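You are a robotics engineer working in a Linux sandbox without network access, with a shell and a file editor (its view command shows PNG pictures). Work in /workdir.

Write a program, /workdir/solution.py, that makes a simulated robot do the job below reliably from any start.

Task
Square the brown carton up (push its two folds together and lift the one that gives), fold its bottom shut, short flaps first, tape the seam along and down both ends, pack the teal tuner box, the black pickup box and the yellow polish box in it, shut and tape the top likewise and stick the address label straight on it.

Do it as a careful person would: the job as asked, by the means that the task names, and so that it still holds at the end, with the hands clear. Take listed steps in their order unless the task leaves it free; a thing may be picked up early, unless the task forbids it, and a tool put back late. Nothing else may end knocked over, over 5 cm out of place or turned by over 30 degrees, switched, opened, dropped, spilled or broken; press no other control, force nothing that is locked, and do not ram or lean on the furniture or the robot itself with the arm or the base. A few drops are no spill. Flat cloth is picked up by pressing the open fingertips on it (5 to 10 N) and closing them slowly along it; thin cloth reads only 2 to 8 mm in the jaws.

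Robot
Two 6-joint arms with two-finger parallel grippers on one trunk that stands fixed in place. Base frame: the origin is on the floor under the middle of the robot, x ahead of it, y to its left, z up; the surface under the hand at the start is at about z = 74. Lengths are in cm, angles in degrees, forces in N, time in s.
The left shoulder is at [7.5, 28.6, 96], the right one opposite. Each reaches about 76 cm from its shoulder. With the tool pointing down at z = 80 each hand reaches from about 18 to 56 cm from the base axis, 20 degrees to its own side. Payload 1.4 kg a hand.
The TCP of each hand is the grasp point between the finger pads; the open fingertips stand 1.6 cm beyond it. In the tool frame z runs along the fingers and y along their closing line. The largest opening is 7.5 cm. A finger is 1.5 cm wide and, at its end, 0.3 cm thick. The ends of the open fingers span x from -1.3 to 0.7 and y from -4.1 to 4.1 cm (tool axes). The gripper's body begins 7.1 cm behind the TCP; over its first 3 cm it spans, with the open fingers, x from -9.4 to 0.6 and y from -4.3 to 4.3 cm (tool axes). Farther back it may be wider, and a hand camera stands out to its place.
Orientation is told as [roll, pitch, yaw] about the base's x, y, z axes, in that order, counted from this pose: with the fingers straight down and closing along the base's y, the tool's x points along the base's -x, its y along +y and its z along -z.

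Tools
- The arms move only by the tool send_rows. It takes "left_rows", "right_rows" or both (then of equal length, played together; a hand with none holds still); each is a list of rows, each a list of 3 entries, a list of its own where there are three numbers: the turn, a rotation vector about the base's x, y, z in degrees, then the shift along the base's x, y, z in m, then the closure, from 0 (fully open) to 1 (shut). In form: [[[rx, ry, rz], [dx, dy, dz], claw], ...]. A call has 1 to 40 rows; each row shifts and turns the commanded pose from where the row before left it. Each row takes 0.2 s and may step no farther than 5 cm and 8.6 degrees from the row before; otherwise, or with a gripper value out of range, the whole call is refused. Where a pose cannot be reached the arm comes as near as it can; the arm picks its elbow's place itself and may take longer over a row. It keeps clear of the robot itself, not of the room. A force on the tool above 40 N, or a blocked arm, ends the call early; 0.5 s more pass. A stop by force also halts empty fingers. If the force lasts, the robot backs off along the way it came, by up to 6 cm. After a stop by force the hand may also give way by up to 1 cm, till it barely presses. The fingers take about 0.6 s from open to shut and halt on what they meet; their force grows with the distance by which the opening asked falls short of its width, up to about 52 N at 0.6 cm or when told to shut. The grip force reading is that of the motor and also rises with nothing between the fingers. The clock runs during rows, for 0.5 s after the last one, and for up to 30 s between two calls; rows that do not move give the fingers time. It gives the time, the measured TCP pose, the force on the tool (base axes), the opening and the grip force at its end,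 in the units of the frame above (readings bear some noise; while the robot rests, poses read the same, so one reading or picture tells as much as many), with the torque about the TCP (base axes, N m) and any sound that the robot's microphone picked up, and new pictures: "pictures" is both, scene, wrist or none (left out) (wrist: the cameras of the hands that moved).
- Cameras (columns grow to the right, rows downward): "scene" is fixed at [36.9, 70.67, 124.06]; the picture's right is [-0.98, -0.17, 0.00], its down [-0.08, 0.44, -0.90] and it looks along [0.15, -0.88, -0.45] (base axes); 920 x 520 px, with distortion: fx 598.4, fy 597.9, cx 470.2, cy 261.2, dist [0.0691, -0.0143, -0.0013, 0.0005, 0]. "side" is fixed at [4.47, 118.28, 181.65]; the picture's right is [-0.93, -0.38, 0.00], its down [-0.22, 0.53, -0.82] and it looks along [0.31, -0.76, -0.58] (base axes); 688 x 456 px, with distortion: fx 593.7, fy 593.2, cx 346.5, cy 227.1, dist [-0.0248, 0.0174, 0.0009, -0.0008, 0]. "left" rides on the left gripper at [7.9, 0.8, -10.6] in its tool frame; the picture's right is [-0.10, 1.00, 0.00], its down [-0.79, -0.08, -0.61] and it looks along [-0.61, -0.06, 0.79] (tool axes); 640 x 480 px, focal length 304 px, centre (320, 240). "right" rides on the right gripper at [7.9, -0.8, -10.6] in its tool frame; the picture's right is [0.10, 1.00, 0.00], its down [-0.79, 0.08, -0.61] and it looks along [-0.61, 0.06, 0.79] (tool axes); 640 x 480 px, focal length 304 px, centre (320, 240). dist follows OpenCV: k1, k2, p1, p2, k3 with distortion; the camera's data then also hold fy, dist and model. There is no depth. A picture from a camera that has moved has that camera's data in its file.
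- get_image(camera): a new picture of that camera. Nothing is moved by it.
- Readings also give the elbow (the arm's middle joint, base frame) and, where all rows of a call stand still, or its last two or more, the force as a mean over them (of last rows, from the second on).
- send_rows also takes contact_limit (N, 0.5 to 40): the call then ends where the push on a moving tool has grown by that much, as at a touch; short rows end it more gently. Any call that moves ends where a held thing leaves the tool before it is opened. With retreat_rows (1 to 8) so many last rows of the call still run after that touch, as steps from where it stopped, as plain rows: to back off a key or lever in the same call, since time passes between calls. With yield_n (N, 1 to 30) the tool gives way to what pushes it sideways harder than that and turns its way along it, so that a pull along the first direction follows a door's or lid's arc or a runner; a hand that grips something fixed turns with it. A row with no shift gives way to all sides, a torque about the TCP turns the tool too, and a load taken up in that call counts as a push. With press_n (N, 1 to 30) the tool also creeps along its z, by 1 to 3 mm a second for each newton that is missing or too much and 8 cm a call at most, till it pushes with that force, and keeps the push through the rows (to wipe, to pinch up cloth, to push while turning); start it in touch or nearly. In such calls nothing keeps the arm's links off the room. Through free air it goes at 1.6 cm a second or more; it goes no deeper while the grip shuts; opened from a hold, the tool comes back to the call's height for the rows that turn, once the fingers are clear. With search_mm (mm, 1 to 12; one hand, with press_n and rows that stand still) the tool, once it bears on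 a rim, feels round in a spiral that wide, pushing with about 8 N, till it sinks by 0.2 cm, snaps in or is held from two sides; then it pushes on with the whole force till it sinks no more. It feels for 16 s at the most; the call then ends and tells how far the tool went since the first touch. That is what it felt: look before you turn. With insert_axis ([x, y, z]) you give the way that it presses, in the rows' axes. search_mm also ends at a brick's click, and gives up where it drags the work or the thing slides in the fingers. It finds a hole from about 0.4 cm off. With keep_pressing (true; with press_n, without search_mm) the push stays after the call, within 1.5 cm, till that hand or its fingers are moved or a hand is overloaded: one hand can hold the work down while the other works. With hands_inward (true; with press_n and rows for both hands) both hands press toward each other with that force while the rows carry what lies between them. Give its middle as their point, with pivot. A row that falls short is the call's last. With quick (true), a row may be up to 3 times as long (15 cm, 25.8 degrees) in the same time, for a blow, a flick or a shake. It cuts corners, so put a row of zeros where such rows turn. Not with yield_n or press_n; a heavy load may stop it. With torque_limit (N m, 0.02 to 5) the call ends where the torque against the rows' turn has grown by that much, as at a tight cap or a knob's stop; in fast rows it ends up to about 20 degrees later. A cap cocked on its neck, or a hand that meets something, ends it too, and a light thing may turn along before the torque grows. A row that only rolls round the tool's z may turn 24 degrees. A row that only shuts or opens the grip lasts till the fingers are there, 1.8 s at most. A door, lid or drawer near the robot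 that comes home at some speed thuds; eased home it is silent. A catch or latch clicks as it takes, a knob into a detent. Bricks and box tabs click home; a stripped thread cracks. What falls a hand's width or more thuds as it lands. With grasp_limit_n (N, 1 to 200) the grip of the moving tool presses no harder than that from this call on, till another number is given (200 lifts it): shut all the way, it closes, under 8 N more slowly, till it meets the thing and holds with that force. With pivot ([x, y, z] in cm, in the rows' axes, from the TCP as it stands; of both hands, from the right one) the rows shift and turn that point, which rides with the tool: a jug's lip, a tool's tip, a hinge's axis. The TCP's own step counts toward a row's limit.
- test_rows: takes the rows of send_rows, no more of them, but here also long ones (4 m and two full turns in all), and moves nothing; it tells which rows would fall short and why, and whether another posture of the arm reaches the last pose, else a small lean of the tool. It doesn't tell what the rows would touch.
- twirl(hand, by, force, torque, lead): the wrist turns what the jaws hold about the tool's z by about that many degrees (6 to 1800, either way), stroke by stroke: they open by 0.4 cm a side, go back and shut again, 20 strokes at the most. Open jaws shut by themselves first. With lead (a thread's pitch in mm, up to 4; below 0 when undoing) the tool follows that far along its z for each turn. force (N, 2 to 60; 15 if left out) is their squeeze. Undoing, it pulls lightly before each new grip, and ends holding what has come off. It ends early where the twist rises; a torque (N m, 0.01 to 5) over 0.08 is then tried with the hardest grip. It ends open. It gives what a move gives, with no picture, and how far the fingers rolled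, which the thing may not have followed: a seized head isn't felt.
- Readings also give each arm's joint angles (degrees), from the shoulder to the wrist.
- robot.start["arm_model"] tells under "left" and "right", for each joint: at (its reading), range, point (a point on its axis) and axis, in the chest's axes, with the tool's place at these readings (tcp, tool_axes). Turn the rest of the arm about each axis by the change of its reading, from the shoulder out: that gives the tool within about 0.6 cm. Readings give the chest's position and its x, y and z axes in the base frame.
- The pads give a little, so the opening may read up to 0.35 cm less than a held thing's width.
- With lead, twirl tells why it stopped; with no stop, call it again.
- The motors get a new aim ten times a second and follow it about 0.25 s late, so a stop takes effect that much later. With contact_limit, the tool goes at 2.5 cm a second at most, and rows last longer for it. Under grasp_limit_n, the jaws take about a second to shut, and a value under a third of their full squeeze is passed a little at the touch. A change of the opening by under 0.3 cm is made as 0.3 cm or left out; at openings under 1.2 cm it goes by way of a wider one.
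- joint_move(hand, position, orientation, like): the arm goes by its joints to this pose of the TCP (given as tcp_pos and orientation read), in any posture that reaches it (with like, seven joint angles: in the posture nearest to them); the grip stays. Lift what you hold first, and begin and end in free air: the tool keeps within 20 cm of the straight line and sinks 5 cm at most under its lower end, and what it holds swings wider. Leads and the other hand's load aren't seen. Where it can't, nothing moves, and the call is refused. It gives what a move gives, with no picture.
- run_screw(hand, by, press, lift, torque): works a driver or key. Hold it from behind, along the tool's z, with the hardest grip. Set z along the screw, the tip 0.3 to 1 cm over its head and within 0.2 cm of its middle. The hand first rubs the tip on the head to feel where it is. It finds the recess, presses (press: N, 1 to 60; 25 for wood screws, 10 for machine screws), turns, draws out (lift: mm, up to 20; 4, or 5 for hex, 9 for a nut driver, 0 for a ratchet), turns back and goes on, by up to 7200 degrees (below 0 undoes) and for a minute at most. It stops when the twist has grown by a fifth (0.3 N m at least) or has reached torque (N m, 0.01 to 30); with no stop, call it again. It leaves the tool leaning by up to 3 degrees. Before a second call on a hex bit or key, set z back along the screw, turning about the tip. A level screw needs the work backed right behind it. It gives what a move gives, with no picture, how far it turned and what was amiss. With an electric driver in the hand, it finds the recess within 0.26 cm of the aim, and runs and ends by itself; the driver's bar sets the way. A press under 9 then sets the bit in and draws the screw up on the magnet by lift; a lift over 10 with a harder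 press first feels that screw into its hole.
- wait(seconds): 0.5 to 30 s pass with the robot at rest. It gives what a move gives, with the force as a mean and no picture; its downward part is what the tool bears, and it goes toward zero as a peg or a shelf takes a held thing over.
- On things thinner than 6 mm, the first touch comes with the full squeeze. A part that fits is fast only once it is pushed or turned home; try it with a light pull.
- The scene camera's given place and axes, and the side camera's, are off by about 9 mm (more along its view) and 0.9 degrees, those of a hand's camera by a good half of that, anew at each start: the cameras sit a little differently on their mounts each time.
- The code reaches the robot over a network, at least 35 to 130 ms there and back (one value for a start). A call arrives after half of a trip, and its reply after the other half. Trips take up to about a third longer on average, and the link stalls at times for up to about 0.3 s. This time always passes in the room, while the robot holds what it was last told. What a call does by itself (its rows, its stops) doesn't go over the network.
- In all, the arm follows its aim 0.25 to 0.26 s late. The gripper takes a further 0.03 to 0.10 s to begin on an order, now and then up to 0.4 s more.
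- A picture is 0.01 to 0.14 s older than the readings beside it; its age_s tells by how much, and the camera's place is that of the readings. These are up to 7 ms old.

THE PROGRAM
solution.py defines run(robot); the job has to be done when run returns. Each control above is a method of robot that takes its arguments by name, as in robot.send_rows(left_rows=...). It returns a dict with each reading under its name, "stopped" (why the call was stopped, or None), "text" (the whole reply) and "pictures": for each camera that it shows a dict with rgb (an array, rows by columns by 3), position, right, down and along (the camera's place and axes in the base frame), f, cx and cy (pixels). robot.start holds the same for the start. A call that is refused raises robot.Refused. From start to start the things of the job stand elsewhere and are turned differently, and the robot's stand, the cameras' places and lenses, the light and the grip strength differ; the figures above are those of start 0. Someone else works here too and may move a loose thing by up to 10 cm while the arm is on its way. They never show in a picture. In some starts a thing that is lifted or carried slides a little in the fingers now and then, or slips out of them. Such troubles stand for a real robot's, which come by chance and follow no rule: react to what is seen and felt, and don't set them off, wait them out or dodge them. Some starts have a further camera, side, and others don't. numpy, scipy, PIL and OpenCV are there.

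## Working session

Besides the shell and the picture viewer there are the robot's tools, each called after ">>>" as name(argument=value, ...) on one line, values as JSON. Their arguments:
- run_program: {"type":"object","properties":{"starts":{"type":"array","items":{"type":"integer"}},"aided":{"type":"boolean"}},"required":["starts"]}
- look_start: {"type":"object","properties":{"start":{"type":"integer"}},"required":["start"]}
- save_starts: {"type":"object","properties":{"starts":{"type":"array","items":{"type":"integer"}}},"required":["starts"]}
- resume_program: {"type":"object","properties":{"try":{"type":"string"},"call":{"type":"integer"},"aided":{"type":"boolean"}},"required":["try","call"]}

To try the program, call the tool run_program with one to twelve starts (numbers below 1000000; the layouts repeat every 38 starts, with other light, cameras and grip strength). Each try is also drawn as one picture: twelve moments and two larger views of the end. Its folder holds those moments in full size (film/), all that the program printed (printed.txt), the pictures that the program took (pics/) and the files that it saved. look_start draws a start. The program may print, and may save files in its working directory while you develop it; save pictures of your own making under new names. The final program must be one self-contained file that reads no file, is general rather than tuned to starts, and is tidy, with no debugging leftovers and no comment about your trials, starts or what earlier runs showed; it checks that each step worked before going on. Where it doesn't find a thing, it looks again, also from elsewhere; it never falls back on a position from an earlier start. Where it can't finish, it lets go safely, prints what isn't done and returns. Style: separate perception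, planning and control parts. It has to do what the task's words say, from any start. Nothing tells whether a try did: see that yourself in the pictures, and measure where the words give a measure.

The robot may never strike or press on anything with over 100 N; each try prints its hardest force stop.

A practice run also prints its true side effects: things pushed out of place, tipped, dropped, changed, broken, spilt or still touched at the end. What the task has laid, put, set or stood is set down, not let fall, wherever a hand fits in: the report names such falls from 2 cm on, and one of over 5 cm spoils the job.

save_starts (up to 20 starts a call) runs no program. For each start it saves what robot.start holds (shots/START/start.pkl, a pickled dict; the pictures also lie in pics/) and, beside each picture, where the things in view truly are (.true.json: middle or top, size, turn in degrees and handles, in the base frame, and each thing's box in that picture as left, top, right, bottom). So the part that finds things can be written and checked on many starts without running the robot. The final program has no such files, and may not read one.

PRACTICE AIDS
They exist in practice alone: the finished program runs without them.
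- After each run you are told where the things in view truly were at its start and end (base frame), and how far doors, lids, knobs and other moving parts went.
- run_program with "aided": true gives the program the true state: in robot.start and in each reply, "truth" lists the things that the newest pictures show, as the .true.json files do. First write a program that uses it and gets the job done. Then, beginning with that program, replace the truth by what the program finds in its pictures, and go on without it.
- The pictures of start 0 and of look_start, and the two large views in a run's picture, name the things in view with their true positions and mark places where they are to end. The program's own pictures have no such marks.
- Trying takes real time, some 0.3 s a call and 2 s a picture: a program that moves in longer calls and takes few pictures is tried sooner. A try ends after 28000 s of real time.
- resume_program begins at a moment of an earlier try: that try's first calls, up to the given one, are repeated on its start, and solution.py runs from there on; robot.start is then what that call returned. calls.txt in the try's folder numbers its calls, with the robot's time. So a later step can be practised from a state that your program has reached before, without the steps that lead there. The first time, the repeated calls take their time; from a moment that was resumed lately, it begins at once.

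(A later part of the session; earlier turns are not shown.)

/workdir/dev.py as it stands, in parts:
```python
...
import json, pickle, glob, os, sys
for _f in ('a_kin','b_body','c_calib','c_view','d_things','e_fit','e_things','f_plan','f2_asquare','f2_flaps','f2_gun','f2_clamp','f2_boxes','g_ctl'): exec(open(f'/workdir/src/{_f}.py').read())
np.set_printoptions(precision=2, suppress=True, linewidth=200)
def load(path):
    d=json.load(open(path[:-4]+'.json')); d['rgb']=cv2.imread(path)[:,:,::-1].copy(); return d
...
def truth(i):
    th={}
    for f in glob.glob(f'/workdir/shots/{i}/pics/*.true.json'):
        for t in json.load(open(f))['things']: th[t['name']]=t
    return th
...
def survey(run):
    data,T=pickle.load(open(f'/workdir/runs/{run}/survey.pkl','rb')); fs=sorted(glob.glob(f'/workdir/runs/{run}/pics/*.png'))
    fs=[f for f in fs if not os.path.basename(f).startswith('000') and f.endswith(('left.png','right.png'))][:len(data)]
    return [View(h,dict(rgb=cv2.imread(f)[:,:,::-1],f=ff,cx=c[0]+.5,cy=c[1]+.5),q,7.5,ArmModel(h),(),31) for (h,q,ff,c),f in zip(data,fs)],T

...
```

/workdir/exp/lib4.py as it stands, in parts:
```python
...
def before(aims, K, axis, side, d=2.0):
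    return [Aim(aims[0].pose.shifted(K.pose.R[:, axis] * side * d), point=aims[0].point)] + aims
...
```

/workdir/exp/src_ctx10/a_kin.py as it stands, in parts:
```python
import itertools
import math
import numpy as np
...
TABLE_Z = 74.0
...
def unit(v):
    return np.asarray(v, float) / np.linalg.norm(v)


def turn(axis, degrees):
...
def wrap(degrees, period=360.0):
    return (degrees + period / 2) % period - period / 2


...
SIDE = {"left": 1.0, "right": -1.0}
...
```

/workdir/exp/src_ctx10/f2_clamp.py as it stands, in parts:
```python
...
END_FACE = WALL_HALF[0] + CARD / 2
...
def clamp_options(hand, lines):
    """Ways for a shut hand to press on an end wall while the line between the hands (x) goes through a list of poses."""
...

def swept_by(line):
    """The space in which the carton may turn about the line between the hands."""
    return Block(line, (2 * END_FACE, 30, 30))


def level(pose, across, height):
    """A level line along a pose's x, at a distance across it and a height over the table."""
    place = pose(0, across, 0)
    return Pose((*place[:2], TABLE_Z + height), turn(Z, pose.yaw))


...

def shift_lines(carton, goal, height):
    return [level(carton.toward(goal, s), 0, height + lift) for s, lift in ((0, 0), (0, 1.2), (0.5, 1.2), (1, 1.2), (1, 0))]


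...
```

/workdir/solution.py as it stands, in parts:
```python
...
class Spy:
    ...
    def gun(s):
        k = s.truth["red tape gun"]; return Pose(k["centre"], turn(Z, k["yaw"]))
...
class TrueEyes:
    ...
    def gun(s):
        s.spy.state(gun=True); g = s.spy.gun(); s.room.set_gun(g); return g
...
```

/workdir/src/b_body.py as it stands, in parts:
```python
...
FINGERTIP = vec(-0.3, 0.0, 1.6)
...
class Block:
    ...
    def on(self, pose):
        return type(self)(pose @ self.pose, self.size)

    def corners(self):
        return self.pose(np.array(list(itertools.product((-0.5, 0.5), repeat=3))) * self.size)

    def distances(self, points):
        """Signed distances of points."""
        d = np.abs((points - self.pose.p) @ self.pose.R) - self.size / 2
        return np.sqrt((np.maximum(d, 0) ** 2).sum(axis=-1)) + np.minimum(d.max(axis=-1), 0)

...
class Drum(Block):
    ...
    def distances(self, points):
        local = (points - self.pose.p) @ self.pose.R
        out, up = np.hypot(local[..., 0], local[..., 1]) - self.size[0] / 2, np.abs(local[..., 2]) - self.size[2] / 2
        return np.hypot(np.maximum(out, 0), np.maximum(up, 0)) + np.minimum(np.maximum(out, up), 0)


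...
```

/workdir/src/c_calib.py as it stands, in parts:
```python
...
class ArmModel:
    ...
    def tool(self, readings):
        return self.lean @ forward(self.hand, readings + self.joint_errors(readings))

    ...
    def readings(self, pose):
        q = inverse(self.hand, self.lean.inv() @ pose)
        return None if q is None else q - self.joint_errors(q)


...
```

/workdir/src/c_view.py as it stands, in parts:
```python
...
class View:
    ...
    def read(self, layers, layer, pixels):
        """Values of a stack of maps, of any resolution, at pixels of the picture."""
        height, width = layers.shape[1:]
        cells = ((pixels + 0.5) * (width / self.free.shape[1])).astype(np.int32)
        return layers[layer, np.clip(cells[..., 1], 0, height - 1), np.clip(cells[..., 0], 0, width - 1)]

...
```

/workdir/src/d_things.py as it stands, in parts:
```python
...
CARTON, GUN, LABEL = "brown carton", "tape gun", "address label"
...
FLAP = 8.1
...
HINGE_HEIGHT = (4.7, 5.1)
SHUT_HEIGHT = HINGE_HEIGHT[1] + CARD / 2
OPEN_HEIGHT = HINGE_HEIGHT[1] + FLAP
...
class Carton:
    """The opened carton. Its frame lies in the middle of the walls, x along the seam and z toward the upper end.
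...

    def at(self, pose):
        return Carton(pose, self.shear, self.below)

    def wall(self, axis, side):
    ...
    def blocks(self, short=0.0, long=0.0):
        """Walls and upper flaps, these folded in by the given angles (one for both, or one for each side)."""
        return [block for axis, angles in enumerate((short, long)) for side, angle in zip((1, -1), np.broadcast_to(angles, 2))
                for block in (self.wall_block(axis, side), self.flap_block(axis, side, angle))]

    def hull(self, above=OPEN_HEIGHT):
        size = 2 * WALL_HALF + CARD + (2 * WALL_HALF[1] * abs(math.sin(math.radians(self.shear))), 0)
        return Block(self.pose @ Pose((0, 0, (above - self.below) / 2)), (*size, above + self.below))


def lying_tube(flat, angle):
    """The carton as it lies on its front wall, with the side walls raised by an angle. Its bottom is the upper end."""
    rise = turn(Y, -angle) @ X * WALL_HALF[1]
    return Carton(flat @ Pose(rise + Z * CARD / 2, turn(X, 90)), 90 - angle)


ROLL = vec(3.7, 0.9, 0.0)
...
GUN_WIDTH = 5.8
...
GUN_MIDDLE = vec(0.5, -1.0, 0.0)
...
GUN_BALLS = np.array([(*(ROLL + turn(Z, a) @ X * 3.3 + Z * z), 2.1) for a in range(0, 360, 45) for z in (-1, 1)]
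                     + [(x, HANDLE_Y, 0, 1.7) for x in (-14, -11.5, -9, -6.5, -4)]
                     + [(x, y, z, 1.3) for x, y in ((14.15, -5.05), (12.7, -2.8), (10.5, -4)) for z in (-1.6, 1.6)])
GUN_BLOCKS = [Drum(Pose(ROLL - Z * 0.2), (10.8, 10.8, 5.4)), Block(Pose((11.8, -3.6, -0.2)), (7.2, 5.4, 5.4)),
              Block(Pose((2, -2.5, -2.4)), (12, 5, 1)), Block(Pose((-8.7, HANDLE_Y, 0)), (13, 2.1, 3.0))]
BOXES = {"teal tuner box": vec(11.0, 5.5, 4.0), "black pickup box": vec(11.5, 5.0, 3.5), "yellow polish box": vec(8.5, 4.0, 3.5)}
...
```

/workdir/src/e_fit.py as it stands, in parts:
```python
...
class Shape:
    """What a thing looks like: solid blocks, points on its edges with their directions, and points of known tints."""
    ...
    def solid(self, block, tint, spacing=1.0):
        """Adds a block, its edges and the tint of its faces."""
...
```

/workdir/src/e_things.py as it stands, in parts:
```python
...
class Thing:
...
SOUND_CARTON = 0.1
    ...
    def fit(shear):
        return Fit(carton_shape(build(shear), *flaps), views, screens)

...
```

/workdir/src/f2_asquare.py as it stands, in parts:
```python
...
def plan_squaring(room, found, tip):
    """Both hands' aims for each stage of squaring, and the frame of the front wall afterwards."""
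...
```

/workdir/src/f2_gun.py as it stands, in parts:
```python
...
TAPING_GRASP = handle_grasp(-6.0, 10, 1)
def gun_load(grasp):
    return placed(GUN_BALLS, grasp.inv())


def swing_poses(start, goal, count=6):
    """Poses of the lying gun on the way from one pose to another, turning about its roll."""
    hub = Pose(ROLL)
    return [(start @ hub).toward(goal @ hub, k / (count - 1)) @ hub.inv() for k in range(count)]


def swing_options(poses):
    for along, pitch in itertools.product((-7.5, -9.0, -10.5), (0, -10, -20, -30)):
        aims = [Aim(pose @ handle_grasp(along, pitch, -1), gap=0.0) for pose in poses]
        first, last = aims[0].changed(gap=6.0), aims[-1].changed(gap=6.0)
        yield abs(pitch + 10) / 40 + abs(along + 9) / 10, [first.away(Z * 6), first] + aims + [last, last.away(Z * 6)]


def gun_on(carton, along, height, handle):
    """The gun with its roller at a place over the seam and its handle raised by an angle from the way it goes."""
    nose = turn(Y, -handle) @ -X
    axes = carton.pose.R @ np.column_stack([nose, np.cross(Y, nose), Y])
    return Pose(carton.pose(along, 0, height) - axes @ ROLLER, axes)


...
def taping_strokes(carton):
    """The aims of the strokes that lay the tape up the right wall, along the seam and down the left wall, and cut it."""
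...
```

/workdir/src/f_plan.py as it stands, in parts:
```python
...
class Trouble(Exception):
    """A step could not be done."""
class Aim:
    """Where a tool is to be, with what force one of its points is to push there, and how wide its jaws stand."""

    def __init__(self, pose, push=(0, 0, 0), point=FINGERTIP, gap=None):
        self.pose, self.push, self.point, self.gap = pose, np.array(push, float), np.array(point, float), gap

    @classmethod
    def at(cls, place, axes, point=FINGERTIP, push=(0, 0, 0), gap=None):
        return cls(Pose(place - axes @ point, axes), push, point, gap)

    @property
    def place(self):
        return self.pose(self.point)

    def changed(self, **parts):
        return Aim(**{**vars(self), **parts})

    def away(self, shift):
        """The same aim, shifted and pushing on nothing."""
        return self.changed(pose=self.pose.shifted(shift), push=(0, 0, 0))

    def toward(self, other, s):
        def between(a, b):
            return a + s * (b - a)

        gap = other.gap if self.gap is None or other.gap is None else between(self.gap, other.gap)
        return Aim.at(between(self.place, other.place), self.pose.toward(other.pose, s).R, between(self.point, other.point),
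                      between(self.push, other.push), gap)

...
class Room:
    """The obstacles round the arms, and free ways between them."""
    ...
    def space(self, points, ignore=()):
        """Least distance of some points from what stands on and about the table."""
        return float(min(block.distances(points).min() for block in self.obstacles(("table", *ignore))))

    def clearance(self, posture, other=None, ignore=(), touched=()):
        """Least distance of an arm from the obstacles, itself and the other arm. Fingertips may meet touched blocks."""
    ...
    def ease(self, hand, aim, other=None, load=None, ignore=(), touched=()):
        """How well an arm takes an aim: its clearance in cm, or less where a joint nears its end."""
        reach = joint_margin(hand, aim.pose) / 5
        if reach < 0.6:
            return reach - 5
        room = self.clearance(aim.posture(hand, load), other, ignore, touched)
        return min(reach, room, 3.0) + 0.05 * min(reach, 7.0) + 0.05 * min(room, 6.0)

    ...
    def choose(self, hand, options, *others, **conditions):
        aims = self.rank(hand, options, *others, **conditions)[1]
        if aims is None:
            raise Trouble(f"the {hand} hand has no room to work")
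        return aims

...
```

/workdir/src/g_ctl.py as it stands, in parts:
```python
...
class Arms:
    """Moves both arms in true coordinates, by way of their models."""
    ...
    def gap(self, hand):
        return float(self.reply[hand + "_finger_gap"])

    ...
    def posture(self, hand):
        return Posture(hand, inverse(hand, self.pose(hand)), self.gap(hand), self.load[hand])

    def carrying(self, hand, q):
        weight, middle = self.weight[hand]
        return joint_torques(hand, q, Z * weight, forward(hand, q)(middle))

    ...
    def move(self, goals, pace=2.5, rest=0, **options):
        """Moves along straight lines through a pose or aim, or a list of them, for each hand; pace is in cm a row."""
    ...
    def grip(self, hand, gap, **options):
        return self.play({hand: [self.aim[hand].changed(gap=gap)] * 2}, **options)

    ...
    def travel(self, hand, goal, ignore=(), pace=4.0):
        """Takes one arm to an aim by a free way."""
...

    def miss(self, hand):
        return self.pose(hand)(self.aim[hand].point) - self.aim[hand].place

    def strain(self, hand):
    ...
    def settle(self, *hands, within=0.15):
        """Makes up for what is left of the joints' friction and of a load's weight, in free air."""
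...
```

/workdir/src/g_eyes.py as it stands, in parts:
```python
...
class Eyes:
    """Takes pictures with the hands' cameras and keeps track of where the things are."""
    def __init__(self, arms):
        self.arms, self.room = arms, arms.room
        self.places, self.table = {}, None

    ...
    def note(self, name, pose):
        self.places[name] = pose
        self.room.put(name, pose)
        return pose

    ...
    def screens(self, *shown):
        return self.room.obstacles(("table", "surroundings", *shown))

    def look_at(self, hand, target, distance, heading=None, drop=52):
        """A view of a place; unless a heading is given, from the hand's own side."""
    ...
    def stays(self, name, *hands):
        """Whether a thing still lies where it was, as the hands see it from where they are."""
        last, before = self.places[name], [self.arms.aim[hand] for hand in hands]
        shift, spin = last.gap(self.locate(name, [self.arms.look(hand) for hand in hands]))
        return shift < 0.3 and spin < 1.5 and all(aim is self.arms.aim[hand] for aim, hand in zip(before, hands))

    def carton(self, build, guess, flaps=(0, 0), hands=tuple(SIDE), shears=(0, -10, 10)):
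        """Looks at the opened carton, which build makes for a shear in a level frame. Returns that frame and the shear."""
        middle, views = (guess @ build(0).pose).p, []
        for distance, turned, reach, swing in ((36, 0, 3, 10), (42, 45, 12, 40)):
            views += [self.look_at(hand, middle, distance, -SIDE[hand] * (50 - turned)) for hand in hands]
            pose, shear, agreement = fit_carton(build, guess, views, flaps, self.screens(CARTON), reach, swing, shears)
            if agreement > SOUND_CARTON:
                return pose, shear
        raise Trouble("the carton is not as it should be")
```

```bash
cd /workdir && rm src/h_job.py && python3 - <<'E'
s=open('/workdir/src/f2_clamp.py').read()
s=s.replace('''def swept_by(line):
    """The space in which the carton may turn about the line between the hands."""
    return Block(line, (2 * END_FACE, 30, 30))
''','''def plan_clamp(room, lines):
    """Both hands' aims for a list of lines between them. They keep out of the space in which the carton may turn."""
    touched = [[Block(line, (2 * END_FACE, 30, 30))] for line in lines[:1] * 3 + lines + lines[-1:] * 2]
    return {hand: room.choose(hand, clamp_options(hand, lines), ignore=[CARTON], touched=touched, least=0.5, enough=2.0) for hand in SIDE}
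''')
s+='''

def standing(frame, below, shear=0.0):
    """The carton as it stands on a level frame."""
    return Carton(frame @ Pose(Z * below), shear, below)


def outline(block):
    return Shape().solid(block, None, 3.0).rims


def plan_carry(room, make_lines, start, goal, below):
    """Takes the carton from a level frame as far toward another as arms and room allow. Returns the aims and the frame reached."""
    for share in (1, 0.8, 0.6, 0.4, 0.2, 0):
        reached = start.toward(goal, share)
        if share and room.space(outline(standing(reached, below).hull()), [CARTON]) < 1.2:
            continue
        try:
            return plan_clamp(room, make_lines(start, reached)), reached
        except Trouble:
            continue
    raise Trouble("the hands have no room to take the carton")
'''
s=s.replace('''def shift_lines(carton, goal, height):
    return [level(carton.toward(goal, s), 0, height + lift) for s, lift in ((0, 0), (0, 1.2), (0.5, 1.2), (1, 1.2), (1, 0))]''','''def shift_lines(below, carton, goal):
    return [level(carton.toward(goal, s), 0, below + 3 + lift) for s, lift in ((0, 0), (0, 1.2), (0.5, 1.2), (1, 1.2), (1, 0))]''')
s=s.replace("import","import")
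open('/workdir/src/f2_clamp.py','w').write(s)
s=open('/workdir/src/a_kin.py').read()
s=s.replace("import itertools\n","import functools\nimport itertools\n")
open('/workdir/src/a_kin.py','w').write(s)

s=open('/workdir/src/f2_gun.py').read()
s=s.replace('''def gun_on(''','''def plan_swing(room, start, goal, other):
    """The left hand's aims that drag the lying gun to another pose."""
    poses = swing_poses(start, goal)
    if min(room.space(pose(GUN_BALLS[:, :3]), [GUN]) for pose in poses[1:]) < 2.6:
        raise Trouble("something is in the tape gun's way")
    touched = [[block.on(pose) for block in GUN_BLOCKS[:2]] for pose in poses[:1] * 2 + poses + poses[-1:] * 2]
    return room.choose("left", swing_options(poses), other, ignore=[GUN], touched=touched, least=0.5)


def plan_park(room, table, carton):
    """Where the gun is best to lie for the left hand to take it up for taping, beside the carton."""
    def worth(gun):
        grasp = Aim(gun @ TAPING_GRASP, gap=6.0)
        points = gun(GUN_BALLS[:, :3])
        return min(min(room.ease("left", aim, ignore=(GUN, CARTON)) for aim in (grasp, grasp.away(Z * 7))),
                   room.space(points, (GUN, CARTON)) - 2, carton.hull().distances(points).min() / 2 - 1,
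                   -table.distances(gun(GUN_MIDDLE) - Z * 10)) - 0.03 * abs(gun.yaw - 47) - 0.05 * np.linalg.norm(gun(ROLL)[:2] - (37, 27))

    return max((Pose((x, y, TABLE_Z + GUN_WIDTH / 2), turn(Z, heading)) @ Pose(-ROLL)
                for x, y, heading in itertools.product((34, 37, 40), (24, 27, 30), (40, 47, 54))), key=worth)


def gun_on(''')
s+='''

WORK_PLACES = ((41, 1, 38), (39.5, 3, 41), (42.5, 2, 38.5), (38, 4.5, 44), (44, 3, 39), (36.5, 5, 46))


def plan_work_place(room, table):
    """The level frame at which the carton is folded and taped: well on the table, with room for the gun's strokes."""
    def worth(frame):
        cartons = [standing(frame, below) for below in (OPEN_HEIGHT, SHUT_HEIGHT)]
        aims = [aim for carton in cartons for stroke in taping_strokes(carton).values() for aim in stroke]
        return min(min(room.clearance(aim.posture("left", gun_load(TAPING_GRASP)), ignore=(GUN, CARTON, "table")) for aim in aims),
                   room.space(outline(cartons[0].hull()), (GUN, CARTON)) - 2, -table.distances(frame.p - Z * 19) - 7, 2.5)

    return max((Pose((x, y, TABLE_Z), turn(Z, heading)) for x, y, heading in WORK_PLACES), key=worth)
'''
open('/workdir/src/f2_gun.py','w').write(s)

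s=open('/workdir/src/g_eyes.py').read()
a=s.index('    def carton(self')
s=s[:a]+'''    def inspect(self, build, guess, flaps=(0, 0), hands=tuple(SIDE), shears=(0, -10, 10)):
        """Looks at the opened carton, which build makes for a shear in a level frame. Returns that frame and the shear."""
        middle, views = (guess @ build(0).pose).p, []
        for distance, heading, reach, swing in ((36, 50, 3, 10), (42, 10, 12, 40)):
            views += [self.look_at(hand, middle, distance, -SIDE[hand] * heading) for hand in hands]
            pose, shear, agreement = fit_carton(build, guess, views, flaps, self.screens(CARTON), reach, swing, shears)
            if agreement > SOUND_CARTON:
                return pose, shear
        raise Trouble("the carton is not as it should be")

    def expect(self, carton, above=OPEN_HEIGHT):
        self.places.pop(CARTON, None)
        self.carton, self.room.blocks[CARTON] = carton, [carton.hull(above)]
        return carton

    def tube(self, flat):
        """The frame of the lying carton's front wall, and its shear."""
        self.expect(lying_tube(flat, 90))
        flat, shear = self.inspect(lambda shear: lying_tube(Pose(), 90 - shear), flat, shears=(0, -12, 12, 24, 36))
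        self.expect(lying_tube(flat, 90 - shear))
        return flat, shear

    def standing(self, flaps=(0, 0), **ways):
        """The carton, which stands about where it was expected."""
        below = self.carton.below
        frame, shear = self.inspect(functools.partial(standing, Pose(), below), self.carton.ground, flaps, **ways)
        return self.expect(standing(frame, below, shear), HINGE_HEIGHT[1] + FLAP * math.cos(math.radians(min(flaps))))
'''
s=s.replace("self.places, self.table = {}, None","self.places, self.table, self.carton = {}, None, None")
open('/workdir/src/g_eyes.py','w').write(s)
s=open('/workdir/src/d_things.py').read()
s=s.replace('''    def at(self, pose):
        return Carton(pose, self.shear, self.below)
''','''    @property
    def ground(self):
        return self.pose @ Pose(-Z * self.below)
''')
s=s.replace('''def lying_tube(''','''def standing(frame, below, shear=0.0):
    """The carton as it stands on a level frame."""
    return Carton(frame @ Pose(Z * below), shear, below)


def lying_tube(''')
open('/workdir/src/d_things.py','w').write(s)
s=open('/workdir/src/f2_clamp.py').read()
s=s.replace('''def standing(frame, below, shear=0.0):
    """The carton as it stands on a level frame."""
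    return Carton(frame @ Pose(Z * below), shear, below)


''','')
open('/workdir/src/f2_clamp.py','w').write(s)
E
cat > src/h1_carton.py <<'E'


# ---------------------------------------------------------------- control: squaring and carrying the carton

class Skill:
    def __init__(self, eyes):
        self.eyes, self.arms, self.room = eyes, eyes.arms, eyes.room


class Squaring(Skill):
    """Opens the flat carton to a square tube."""

    def square(self):
        """Returns the frame of the front wall, on which the tube lies."""
        arms = self.arms
        for tip in TIP_HEIGHTS:
            stages, after = self.approach(tip)

            def go(stage, pace, hands=SIDE):
                arms.move({hand: stages[hand][stage] for hand in hands}, pace)

            go("beside", 1.2)
            arms.settle(*SIDE, within=0.1)
            if np.linalg.norm(stages["left"]["drag"][0].place - stages["left"]["drag"][-1].place) > 0.5:
                go("drag", 0.5)
            go("squeeze", 0.35)
            go("pop", 0.5)
            if 33.5 < self.spread() < 37.2:
                break
            self.give_up(stages)
        else:
            raise Trouble("its fold does not give")
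        go("raise", 0.9)
        go("leave", 2.0)
        go("bend", 1.0, ["right"])
        go("release", 1.5, ["right"])
        return after

    def approach(self, tip):
        for _ in range(4):
            stages, after = plan_squaring(self.room, self.eyes.places[CARTON], tip)
            for hand in SIDE:
                self.arms.travel(hand, stages[hand]["above"][0])
            if self.eyes.stays(CARTON, *SIDE):
                return stages, after
        raise Trouble("it does not stay in its place")

    def spread(self):
        """How far apart the fingertips at the two folds are; less than the flat carton's length once it has opened."""
        return float(np.linalg.norm(self.arms.place("left") - self.arms.place("right")))

    def give_up(self, stages):
        """Lowers a fold that has not given, or lets go of one that has slipped, and lifts both hands off."""
        arms, held = self.arms, stages["right"]["squeeze"][-1]
        if self.spread() > 37.2:
            arms.move({"right": [held.changed(push=held.push / 2), stages["right"]["squeeze"][0]]}, 0.8)
        for hand in SIDE:
            arms.relax(hand)
        arms.move({hand: arms.aim[hand].away(Z * 6) for hand in SIDE}, 1.2)


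class Carrying(Skill):
    """Moves the carton by pressing it between both hands."""

    def clamp(self, aims):
        """Returns whether the hands met the carton; only then do they go on with it."""
        arms = self.arms

        def go(part, pace):
            arms.move({hand: aims[hand][part] for hand in SIDE}, pace)

        for hand in SIDE:
            arms.travel(hand, aims[hand][0])
        go(1, 1.2)
        arms.settle(*SIDE)
        go(slice(2, 4), 0.4)
        met = max(np.linalg.norm(arms.miss(hand)) for hand in SIDE) < 1.5
        if met:
            go(slice(4, -2), 1.0)
            go(slice(-2, None), 0.7)
        else:
            go(slice(2, None, -1), 0.7)
        return met

    def stand_up(self, flat, goal):
        """Sets the lying tube on its top end."""
        for _ in range(3):
            aims, reached = plan_carry(self.room, stand_up_lines, flat @ Pose(R=turn(Z, 180)), goal, OPEN_HEIGHT)
            if self.clamp(aims):
                self.eyes.expect(standing(reached, OPEN_HEIGHT))
                return self.eyes.standing()
            flat, _ = self.eyes.tube(flat)
        raise Trouble("the hands do not get hold of it")

    def shift(self, goal, flaps=(0, 0)):
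        """Brings the standing carton to a level frame."""
        eyes = self.eyes
        for _ in range(4):
            start, below = eyes.carton.ground, eyes.carton.below
            shift, spin = start.gap(goal)
            if shift < 1.2 and spin < 3:
                return
            aims, reached = plan_carry(self.room, functools.partial(shift_lines, below), start, goal, below)
            if self.clamp(aims):
                eyes.expect(standing(reached, below))
            eyes.standing(flaps)

    def turn_over(self, goal):
        """Turns the carton from its open top on to its shut bottom."""
        for _ in range(3):
            aims, reached = plan_carry(self.room, turn_over_lines, self.eyes.carton.ground, goal, SHUT_HEIGHT)
            if self.clamp(aims):
                self.eyes.expect(standing(reached, SHUT_HEIGHT))
                return self.eyes.standing()
            self.eyes.standing((90, 90))
        raise Trouble("the hands do not get hold of it")
E
python3 - <<'E'
s=open('/workdir/src/g_ctl.py').read()
s=s.replace('''    def miss(self, hand):
        return self.pose(hand)(self.aim[hand].point) - self.aim[hand].place
''','''    def place(self, hand):
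        return self.pose(hand)(self.aim[hand].point)

    def miss(self, hand):
        return self.place(hand) - self.aim[hand].place

    def relax(self, hand):
        """Stops a hand's push, where it is."""
        self.move({hand: self.aim[hand].away(self.miss(hand))}, 1.0)
''')
open('/workdir/src/g_ctl.py','w').write(s)
E
cat > src/h3_taping.py <<'E'


# ---------------------------------------------------------------- control: the tape gun

FULL_GRIP = 200.0
HANDLE_GAP = (1.4, 2.6)


class Taping(Skill):
    """Works the tape gun with the left hand."""

    def grasp(self, plan):
        """Shuts the jaws on the handle. The plan gives, for the gun's pose, aims that begin over the handle and about it."""
        arms = self.arms
        for _ in range(4):
            aims = plan(self.eyes.places[GUN])
            arms.travel("left", aims[0])
            if not self.eyes.stays(GUN, "left"):
                continue
            arms.move({"left": aims[1]}, 1.5)
            arms.settle("left")
            arms.grip("left", 0.0, grasp_limit_n=FULL_GRIP)
            if self.holds():
                return aims
            arms.move({"left": aims[1]}, rest=2)
            arms.move({"left": aims[0]}, 1.5)
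        raise Trouble("the hand does not get hold of the tape gun")

    def holds(self):
        return HANDLE_GAP[0] < self.arms.gap("left") < HANDLE_GAP[1]

    def swing(self, goal):
        """Drags the lying gun to another pose."""
        arms = self.arms
        for _ in range(3):
            shift, spin = self.eyes.places[GUN].gap(goal)
            if shift < 2 and spin < 6:
                return
            aims = self.grasp(lambda gun: plan_swing(self.room, gun, goal, arms.posture("right")))
            arms.move({"left": aims[3:-2]}, 1.5)
            arms.move({"left": aims[-2]}, rest=2)
            arms.move({"left": aims[-1]}, 1.5)
            self.eyes.note(GUN, goal)
            self.eyes.stays(GUN, "left")
E
cat > src/h9_job.py <<'E'


# ---------------------------------------------------------------- the job

class Job:
    def __init__(self, robot):
        self.eyes = Eyes(Arms(robot, Room()))
        self.arms, self.room = self.eyes.arms, self.eyes.room
        self.squaring, self.carrying, self.taping = Squaring(self.eyes), Carrying(self.eyes), Taping(self.eyes)
        self.bench = self.flat = self.gun_home = None

    def look_round(self):
        self.eyes.survey()
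        self.bench, self.gun_home = plan_work_place(self.room, self.eyes.table), self.eyes.places[GUN]

    def square_up(self):
        self.flat, shear = self.eyes.tube(self.squaring.square())

    def stand_up(self):
        self.carrying.stand_up(self.flat, self.bench)

    def get_ready(self):
        self.taping.swing(plan_park(self.room, self.eyes.table, standing(self.bench, OPEN_HEIGHT)))
        self.carrying.shift(self.bench)
E
cat > src/x_dev.py <<'E'


# ---- development helpers (not part of the final program)
import time, pickle, os, traceback
np.set_printoptions(precision=1, suppress=True, linewidth=200)
_LOG = open("log.txt", "w")
def log(*a):
    print(*[round(float(x), 2) if isinstance(x, (float, np.floating)) else x for x in a], file=_LOG, flush=True)
_KINDS = {c.__name__: c for c in (Pose, Block, Drum, Aim, ArmModel, Carton)}
def plain(o):
    if type(o).__name__ in _KINDS: return {"__k": type(o).__name__, **{k: plain(v) for k, v in vars(o).items()}}
    if isinstance(o, dict): return {k: plain(v) for k, v in o.items()}
    if isinstance(o, (list, tuple)): return type(o)(plain(v) for v in o)
    return o
def unplain(o):
    if isinstance(o, dict) and "__k" in o:
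        r = object.__new__(_KINDS[o["__k"]]); vars(r).update({k: unplain(v) for k, v in o.items() if k != "__k"}); return r
    if isinstance(o, dict): return {k: unplain(v) for k, v in o.items()}
    if isinstance(o, (list, tuple)): return type(o)(unplain(v) for v in o)
    return o
def _data(o): return {k: plain(v) for k, v in vars(o).items() if k not in ("robot", "room", "arms", "eyes", "reply", "random", "views") and not isinstance(v, Skill) and not callable(v) or isinstance(v, Pose)}
def _parts(job): return dict(job=job, arms=job.arms, room=job.room, eyes=job.eyes, **{k: v for k, v in vars(job).items() if isinstance(v, Skill)})
class Spy:
    def __init__(s, robot):
        s.robot, s.start, s.Refused, s.n, s.truth, s.arms, s.wall, s.offset = robot, robot.start, robot.Refused, 0, {}, None, None, np.zeros(3)
        s.take(robot.start); s.dump = open("replies.pkl", "wb"); s.shots = open("shots.pkl", "wb"); s.pics = 0
    def take(s, r):
        for t in r.get("truth", []) or []:
            s.truth[t["name"]] = dict(t, n=s.n)
            if t["name"].endswith("wall"): s.axis = np.array(t["axis"]); s.wall = round(180 - t["now"], 1) if "back" in t["name"] else t["now"]
    def get_image(s, **k):
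        r = s.robot.get_image(**k); s.n += 1; s.take(r); return r
    def wait(s, **k):
        s.n += 1; return s.robot.wait(**k)
    def send_rows(s, **k):
        r = s.robot.send_rows(**k); s.n += 1; s.take(r)
        pickle.dump((s.n, {a: b for a, b in r.items() if a != "pictures"}, dict(s.truth)), s.dump); s.dump.flush()
        line = f"#{s.n} t{r['t']:.0f}"
        for h in SIDE:
            if h + "_rows" in k:
                P = s.arms.models[h].tool(np.delete(np.array(r[h + "_joint angles"], float), 2))
                line += f" {h[0]} {P(FINGERTIP)} F{np.linalg.norm(r[h + '_force']):.0f} g{r[h + '_finger_gap']}"
        extra = [l[:160] for l in r["text"].split("\n") if l and not l.startswith(("t:", "left_", "right_", "chest", "left joints", "right joints", "truth", "stops so far"))]
        log(line, r["stopped"] or "", *extra)
        return r
    def carton(s):
        c = s.truth["brown carton"]; ey = -unit(s.axis); ex = turn(Z, c["yaw"]) @ X; ex = unit(ex - ey * (ex @ ey)); ez = np.cross(ex, ey)
        w = math.radians(s.wall)
        return Pose(np.array(c["centre"]) + s.offset + ez * (0.17 + 8 * math.sin(w)) + ex * 8 * math.cos(w), np.column_stack([ex, -ez, ey]))
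    def state(s, cam="scene"):
        if cam: s.get_image(camera=cam)
        T = s.truth
        if "brown carton" not in T or s.wall is None: return
        K = s.carton(); now = lambda end: [round(T.get(f"brown carton {w} {end} flap", {}).get("now", -99)) for w in ("left", "right", "front", "back")]
        log("   TRUE", K.p, round(K.yaw % 180, 1), "up", round(math.degrees(math.acos(np.clip(K.R[2, 2], -1, 1)))), "wall", s.wall, "B", now("bottom"), "T", now("top"))
def watch(cls, name, after=None, before=None):
    f = getattr(cls, name)
    def g(self, *a, **k):
        if before: before(self, *a, **k)
        r = f(self, *a, **k)
        if after: after(self, r, *a, **k)
        return r
    setattr(cls, name, g)
def watch_fn(name, after):
    f = globals()[name]
    def g(*a, **k):
        t = time.process_time(); r = f(*a, **k); after(r, time.process_time() - t, *a, **k); return r
    globals()[name] = g
TRUE_NAMES = {CARTON: ("brown carton", 0, 360), GUN: ("red tape gun", 0, 360), LABEL: ("address label", 90, 360), **{n: (n, 0, 180) for n in BOXES}}
def rig(robot, resume=None):
    spy = Spy(robot); job = Job(spy); spy.arms = job.arms
    if resume:
        state = pickle.load(open("/workdir/runs/" + resume + ".pkl", "rb")); spy.n, spy.offset = state["n"], state["offset"]; spy.truth = {**state["truth"], **spy.truth}
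        for k, o in _parts(job).items(): vars(o).update(unplain(state.get(k, {})))
    def shot(arms, v, *a, **k):
        pickle.dump(dict(n=spy.n, hand=v.hand, readings=v.readings, gap=v.gap, balls=v.balls, f=v.f, centre=v.centre, errors=arms.models[v.hand].errors,
                         jpg=cv2.imencode(".png", v.rgb)[1] if spy.n < 0 else None, truth=dict(spy.truth), offset=spy.offset), spy.shots); spy.shots.flush()
    watch(Arms, "look", shot)
    def noted(eyes, r, name, pose):
        tn, dy, per = TRUE_NAMES[name]; t = spy.truth.get(tn)
        if t: log("   note", name, pose.p[:2], round(pose.yaw), "err", (pose.p - t["centre"] - spy.offset)[:2], round(wrap(pose.yaw - t["yaw"] - dy, per), 1))
    watch(Eyes, "note", noted)
    def surveyed(eyes, r):
        d = [eyes.places[n].p - spy.truth[t[0]]["centre"] for n, t in TRUE_NAMES.items() if t[0] in spy.truth]
        if d: spy.offset = np.median(d, axis=0) * (1, 1, 0)
        log("   offset", spy.offset, "table", eyes.table.corners()[0, :2], [np.round(m.errors[:6], 1) for m in eyes.arms.models.values()])
    watch(Eyes, "survey", surveyed)
    def fitted(r, t, build, guess, views, *a):
        K = r[0] @ build(r[1]).pose; log("   SEEN", K.p, round(K.yaw % 180, 1), "shear", r[1], "agree", r[2], "views", len(views), "cpu", t); spy.state(None)
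    watch_fn("fit_carton", fitted)
    watch(Fit, "agreement", lambda fit, r, pose: spy.n > 70 and len(fit.shape.spots) and log("   agree", np.round(np.array(r) * 100)))
    return spy, job
def play(spy, job, steps):
    for step in steps.split():
        pickle.dump(dict({k: _data(o) for k, o in _parts(job).items()}, n=spy.n, offset=spy.offset, truth=spy.truth), open(f"{step}.pkl", "wb"))
        log("==", step, "from call", spy.n, "cpu", round(time.process_time()))
        try: getattr(job, step)()
        except Trouble as e:
            log("!! TROUBLE", e, [f"{f.name}:{f.lineno}" for f in traceback.extract_tb(e.__traceback__)[1:]]); print("trouble in", step, e); spy.state(); return False
        except Exception:
            log(traceback.format_exc()); raise
    pickle.dump(dict({k: _data(o) for k, o in _parts(job).items()}, n=spy.n, offset=spy.offset, truth=spy.truth), open("end.pkl", "wb"))
    log("== end from call", spy.n, "cpu", round(time.process_time())); print("all done"); return True
E
cat > b.sh <<'E'
#!/bin/bash
cd /workdir; ./build.sh src/a_kin.py src/b_body.py src/c_calib.py src/c_view.py src/d_things.py src/e_fit.py src/e_things.py src/f_plan.py src/f2_*.py src/g_ctl.py src/g_eyes.py src/h[0-9]_*.py src/x_dev.py "$@"
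E
cat > mock.py <<'E'
#!/usr/bin/env python3
# dry run of solution.py without physics or pictures: mock.py LAYOUT...   (eyes return what is expected)
import sys, os, pickle, numpy as np, time, glob, json
D = {}; exec(open('/workdir/dev.py').read(), D)
work = f'/tmp/mock{os.environ.get("M", "")}'; os.makedirs(work, exist_ok=True); os.chdir(work)
for lay in (D['FULL'] if sys.argv[1] == 'all' else D['FULL'][int(sys.argv[1][1])::2] if sys.argv[1][0] == 'h' else map(int, sys.argv[1:])):
    G = {'__name__': 'solution'}; exec(compile(open('/workdir/solution.py').read(), 'solution.py', 'exec'), G)
    Pose, from_rpy, to_rpy, from_rotvec, inverse, Block = (G[k] for k in 'Pose from_rpy to_rpy from_rotvec inverse Block'.split())
    r = pickle.load(open(f'/workdir/shots/{lay}/start.pkl', 'rb')); W = {k: Pose(v.p, v.R) if hasattr(v, 'R') else v for k, v in D['layout'](lay).items()}
    class Robot:
        class Refused(Exception): pass
        def __init__(s):
            s.r = dict(r, truth=[], stopped=None, text='', pictures={}); s.start = dict(s.r); s.width = {'left': 0, 'right': 0}
            s.P = {h: Pose(r[h + '_tcp_pos'], from_rpy(r[h + '_orientation'])) for h in ('left', 'right')}
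        def send_rows(s, **k):
            for h in s.P:
                rows = k.get(h + '_rows')
                if not rows: continue
                assert 1 <= len(rows) <= 40
                for w, d, c in rows:
                    assert np.linalg.norm(w) <= 8.6 and np.linalg.norm(d) <= 0.05 and 0 <= c <= 1
                    s.P[h] = Pose(s.P[h].p + 100 * np.array(d), from_rotvec(w) @ s.P[h].R)
                n = len(rows)
                s.r.update({h + '_tcp_pos': list(s.P[h].p), h + '_orientation': list(to_rpy(s.P[h].R)), h + '_joint angles': list(np.insert(inverse(h, s.P[h]), 2, 0)), h + '_finger_gap': round(7.5 * (1 - c), 2)})
            s.r['t'] += 0.2 * n + 0.6
            return dict(s.r)
        def get_image(s, camera): return dict(s.r, pictures={camera: dict(rgb=np.zeros((480, 640, 3), np.uint8), f=304, cx=320, cy=240)})
        def wait(s, **k): return dict(s.r)
    e = W.get('table', (W['tape gun'].p[0] - 20, W['tape gun'].p[1] - 77))
    G.update(match_features=lambda v: None, calibrate=lambda v, m: {h: G['ArmModel'](h) for h in G['SIDE']}, find_table=lambda v: Block(Pose((e[0] + 50, e[1] + 100, 54)), (100, 200, 40)),
             find_leaflet=lambda v, t: W.get('leaflet', Pose((e[0] + 41, e[1] + 49, 74))), find=lambda th, *a: W[[n for n, t in G['THINGS'].items() if t is th][0]],
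             fit_carton=lambda build, guess, *a: (guess, 0, 1))
    G['Eyes'].locate = lambda s, name, views: s.places[name]
    G['Arms'].pose = lambda s, h: s.aim[h].pose if h in getattr(s, 'aim', {}) else s.models[h].tool(s.readings(h))
    G['Squaring'].spread = lambda s: 36.4
    exec(open('/workdir/mock_more.py').read(), G)
    t = time.time(); R = Robot(); print(lay, end=' '); G['run'](R); print('    robot time', round(R.r['t'] - r['t']), 'cpu', round(time.time() - t), [l for l in open('log.txt') if l.startswith('!!')], flush=True)
    os.rename('log.txt', f'log{lay}.txt')
E
echo 'Taping.holds = lambda s: True' > mock_more.py
sed -i "s/'f2_boxes','g_ctl')/'f2_boxes','g_ctl','g_eyes')/" dev.py
cat > exp/e40.py <<'E'
def run(robot):
    spy, job = rig(robot)
    watch(Squaring, "spread", lambda s, r: (log("   spread", r), spy.state()))
    watch_fn("plan_carry", lambda r, t, room, f, a, b, c: log("   carry", a.p[:2], round(a.yaw), "->", r[1].p[:2], round(r[1].yaw), "goal", b.p[:2], "cpu", t))
    watch_fn("plan_park", lambda r, t, *a: log("   park", r(ROLL)[:2], round(r.yaw), "cpu", t))
    play(spy, job, "look_round square_up stand_up get_ready")
E
./b.sh exp/e40.py; export OMP_NUM_THREADS=1; (M=a python3 mock.py h0 > /tmp/o1 2>&1 & M=b python3 mock.py h1 > /tmp/o2 2>&1; wait); cat /tmp/o1 /tmp/o2 | paste - -
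```

```text
1 trouble in get_ready the left hand has no room to work	    robot time 126 cpu 5 ["!! TROUBLE the left hand has no room to work ['get_ready:1927', 'swing:1899', 'grasp:1876', '<lambda>:1899', 'plan_swing:1373', 'choose:967']\n"]
3 all done	    robot time 144 cpu 7 []
7 trouble in get_ready the left hand has no room to work	    robot time 130 cpu 5 ["!! TROUBLE the left hand has no room to work ['get_ready:1927', 'swing:1899', 'grasp:1876', '<lambda>:1899', 'plan_swing:1373', 'choose:967']\n"]
11 trouble in get_ready the left hand has no room to work	    robot time 127 cpu 5 ["!! TROUBLE the left hand has no room to work ['get_ready:1927', 'swing:1899', 'grasp:1876', '<lambda>:1899', 'plan_swing:1373', 'choose:967']\n"]
14 all done	    robot time 139 cpu 9 []
16 all done	    robot time 141 cpu 5 []
23 all done	    robot time 140 cpu 6 []
29 all done	    robot time 145 cpu 5 []
31 all done	    robot time 146 cpu 5 []
34 trouble in get_ready the left hand has no room to work	    robot time 127 cpu 4 ["!! TROUBLE the left hand has no room to work ['get_ready:1927', 'swing:1899', 'grasp:1876', '<lambda>:1899', 'plan_swing:1373', 'choose:967']\n"]
37 all done	    robot time 143 cpu 7 []
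2 all done	    robot time 142 cpu 5 []
6 all done	    robot time 142 cpu 4 []
8 trouble in get_ready the left hand has no room to work	    robot time 126 cpu 6 ["!! TROUBLE the left hand has no room to work ['get_ready:1927', 'swing:1899', 'grasp:1876', '<lambda>:1899', 'plan_swing:1373', 'choose:967']\n"]
12 trouble in get_ready the left hand has no room to work	    robot time 130 cpu 4 ["!! TROUBLE the left hand has no room to work ['get_ready:1927', 'swing:1899', 'grasp:1876', '<lambda>:1899', 'plan_swing:1373', 'choose:967']\n"]
15 all done	    robot time 143 cpu 8 []
21 trouble in get_ready the left hand has no room to work	    robot time 127 cpu 5 ["!! TROUBLE the left hand has no room to work ['get_ready:1927', 'swing:1899', 'grasp:1876', '<lambda>:1899', 'plan_swing:1373', 'choose:967']\n"]
28 trouble in get_ready the left hand has no room to work	    robot time 128 cpu 5 ["!! TROUBLE the left hand has no room to work ['get_ready:1927', 'swing:1899', 'grasp:1876', '<lambda>:1899', 'plan_swing:1373', 'choose:967']\n"]
30 trouble in get_ready the left hand has no room to work	    robot time 125 cpu 3 ["!! TROUBLE the left hand has no room to work ['get_ready:1927', 'swing:1899', 'grasp:1876', '<lambda>:1899', 'plan_swing:1373', 'choose:967']\n"]
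33 trouble in stand_up no free way for the right arm	    robot time 125 cpu 7 ["!! TROUBLE no free way for the right arm ['stand_up:1924', 'stand_up:1835', 'standing:1743', 'inspect:1722', 'look_at:1682', 'travel:1560', 'route:1004']\n"]
35 all done	    robot time 140 cpu 5 []
```

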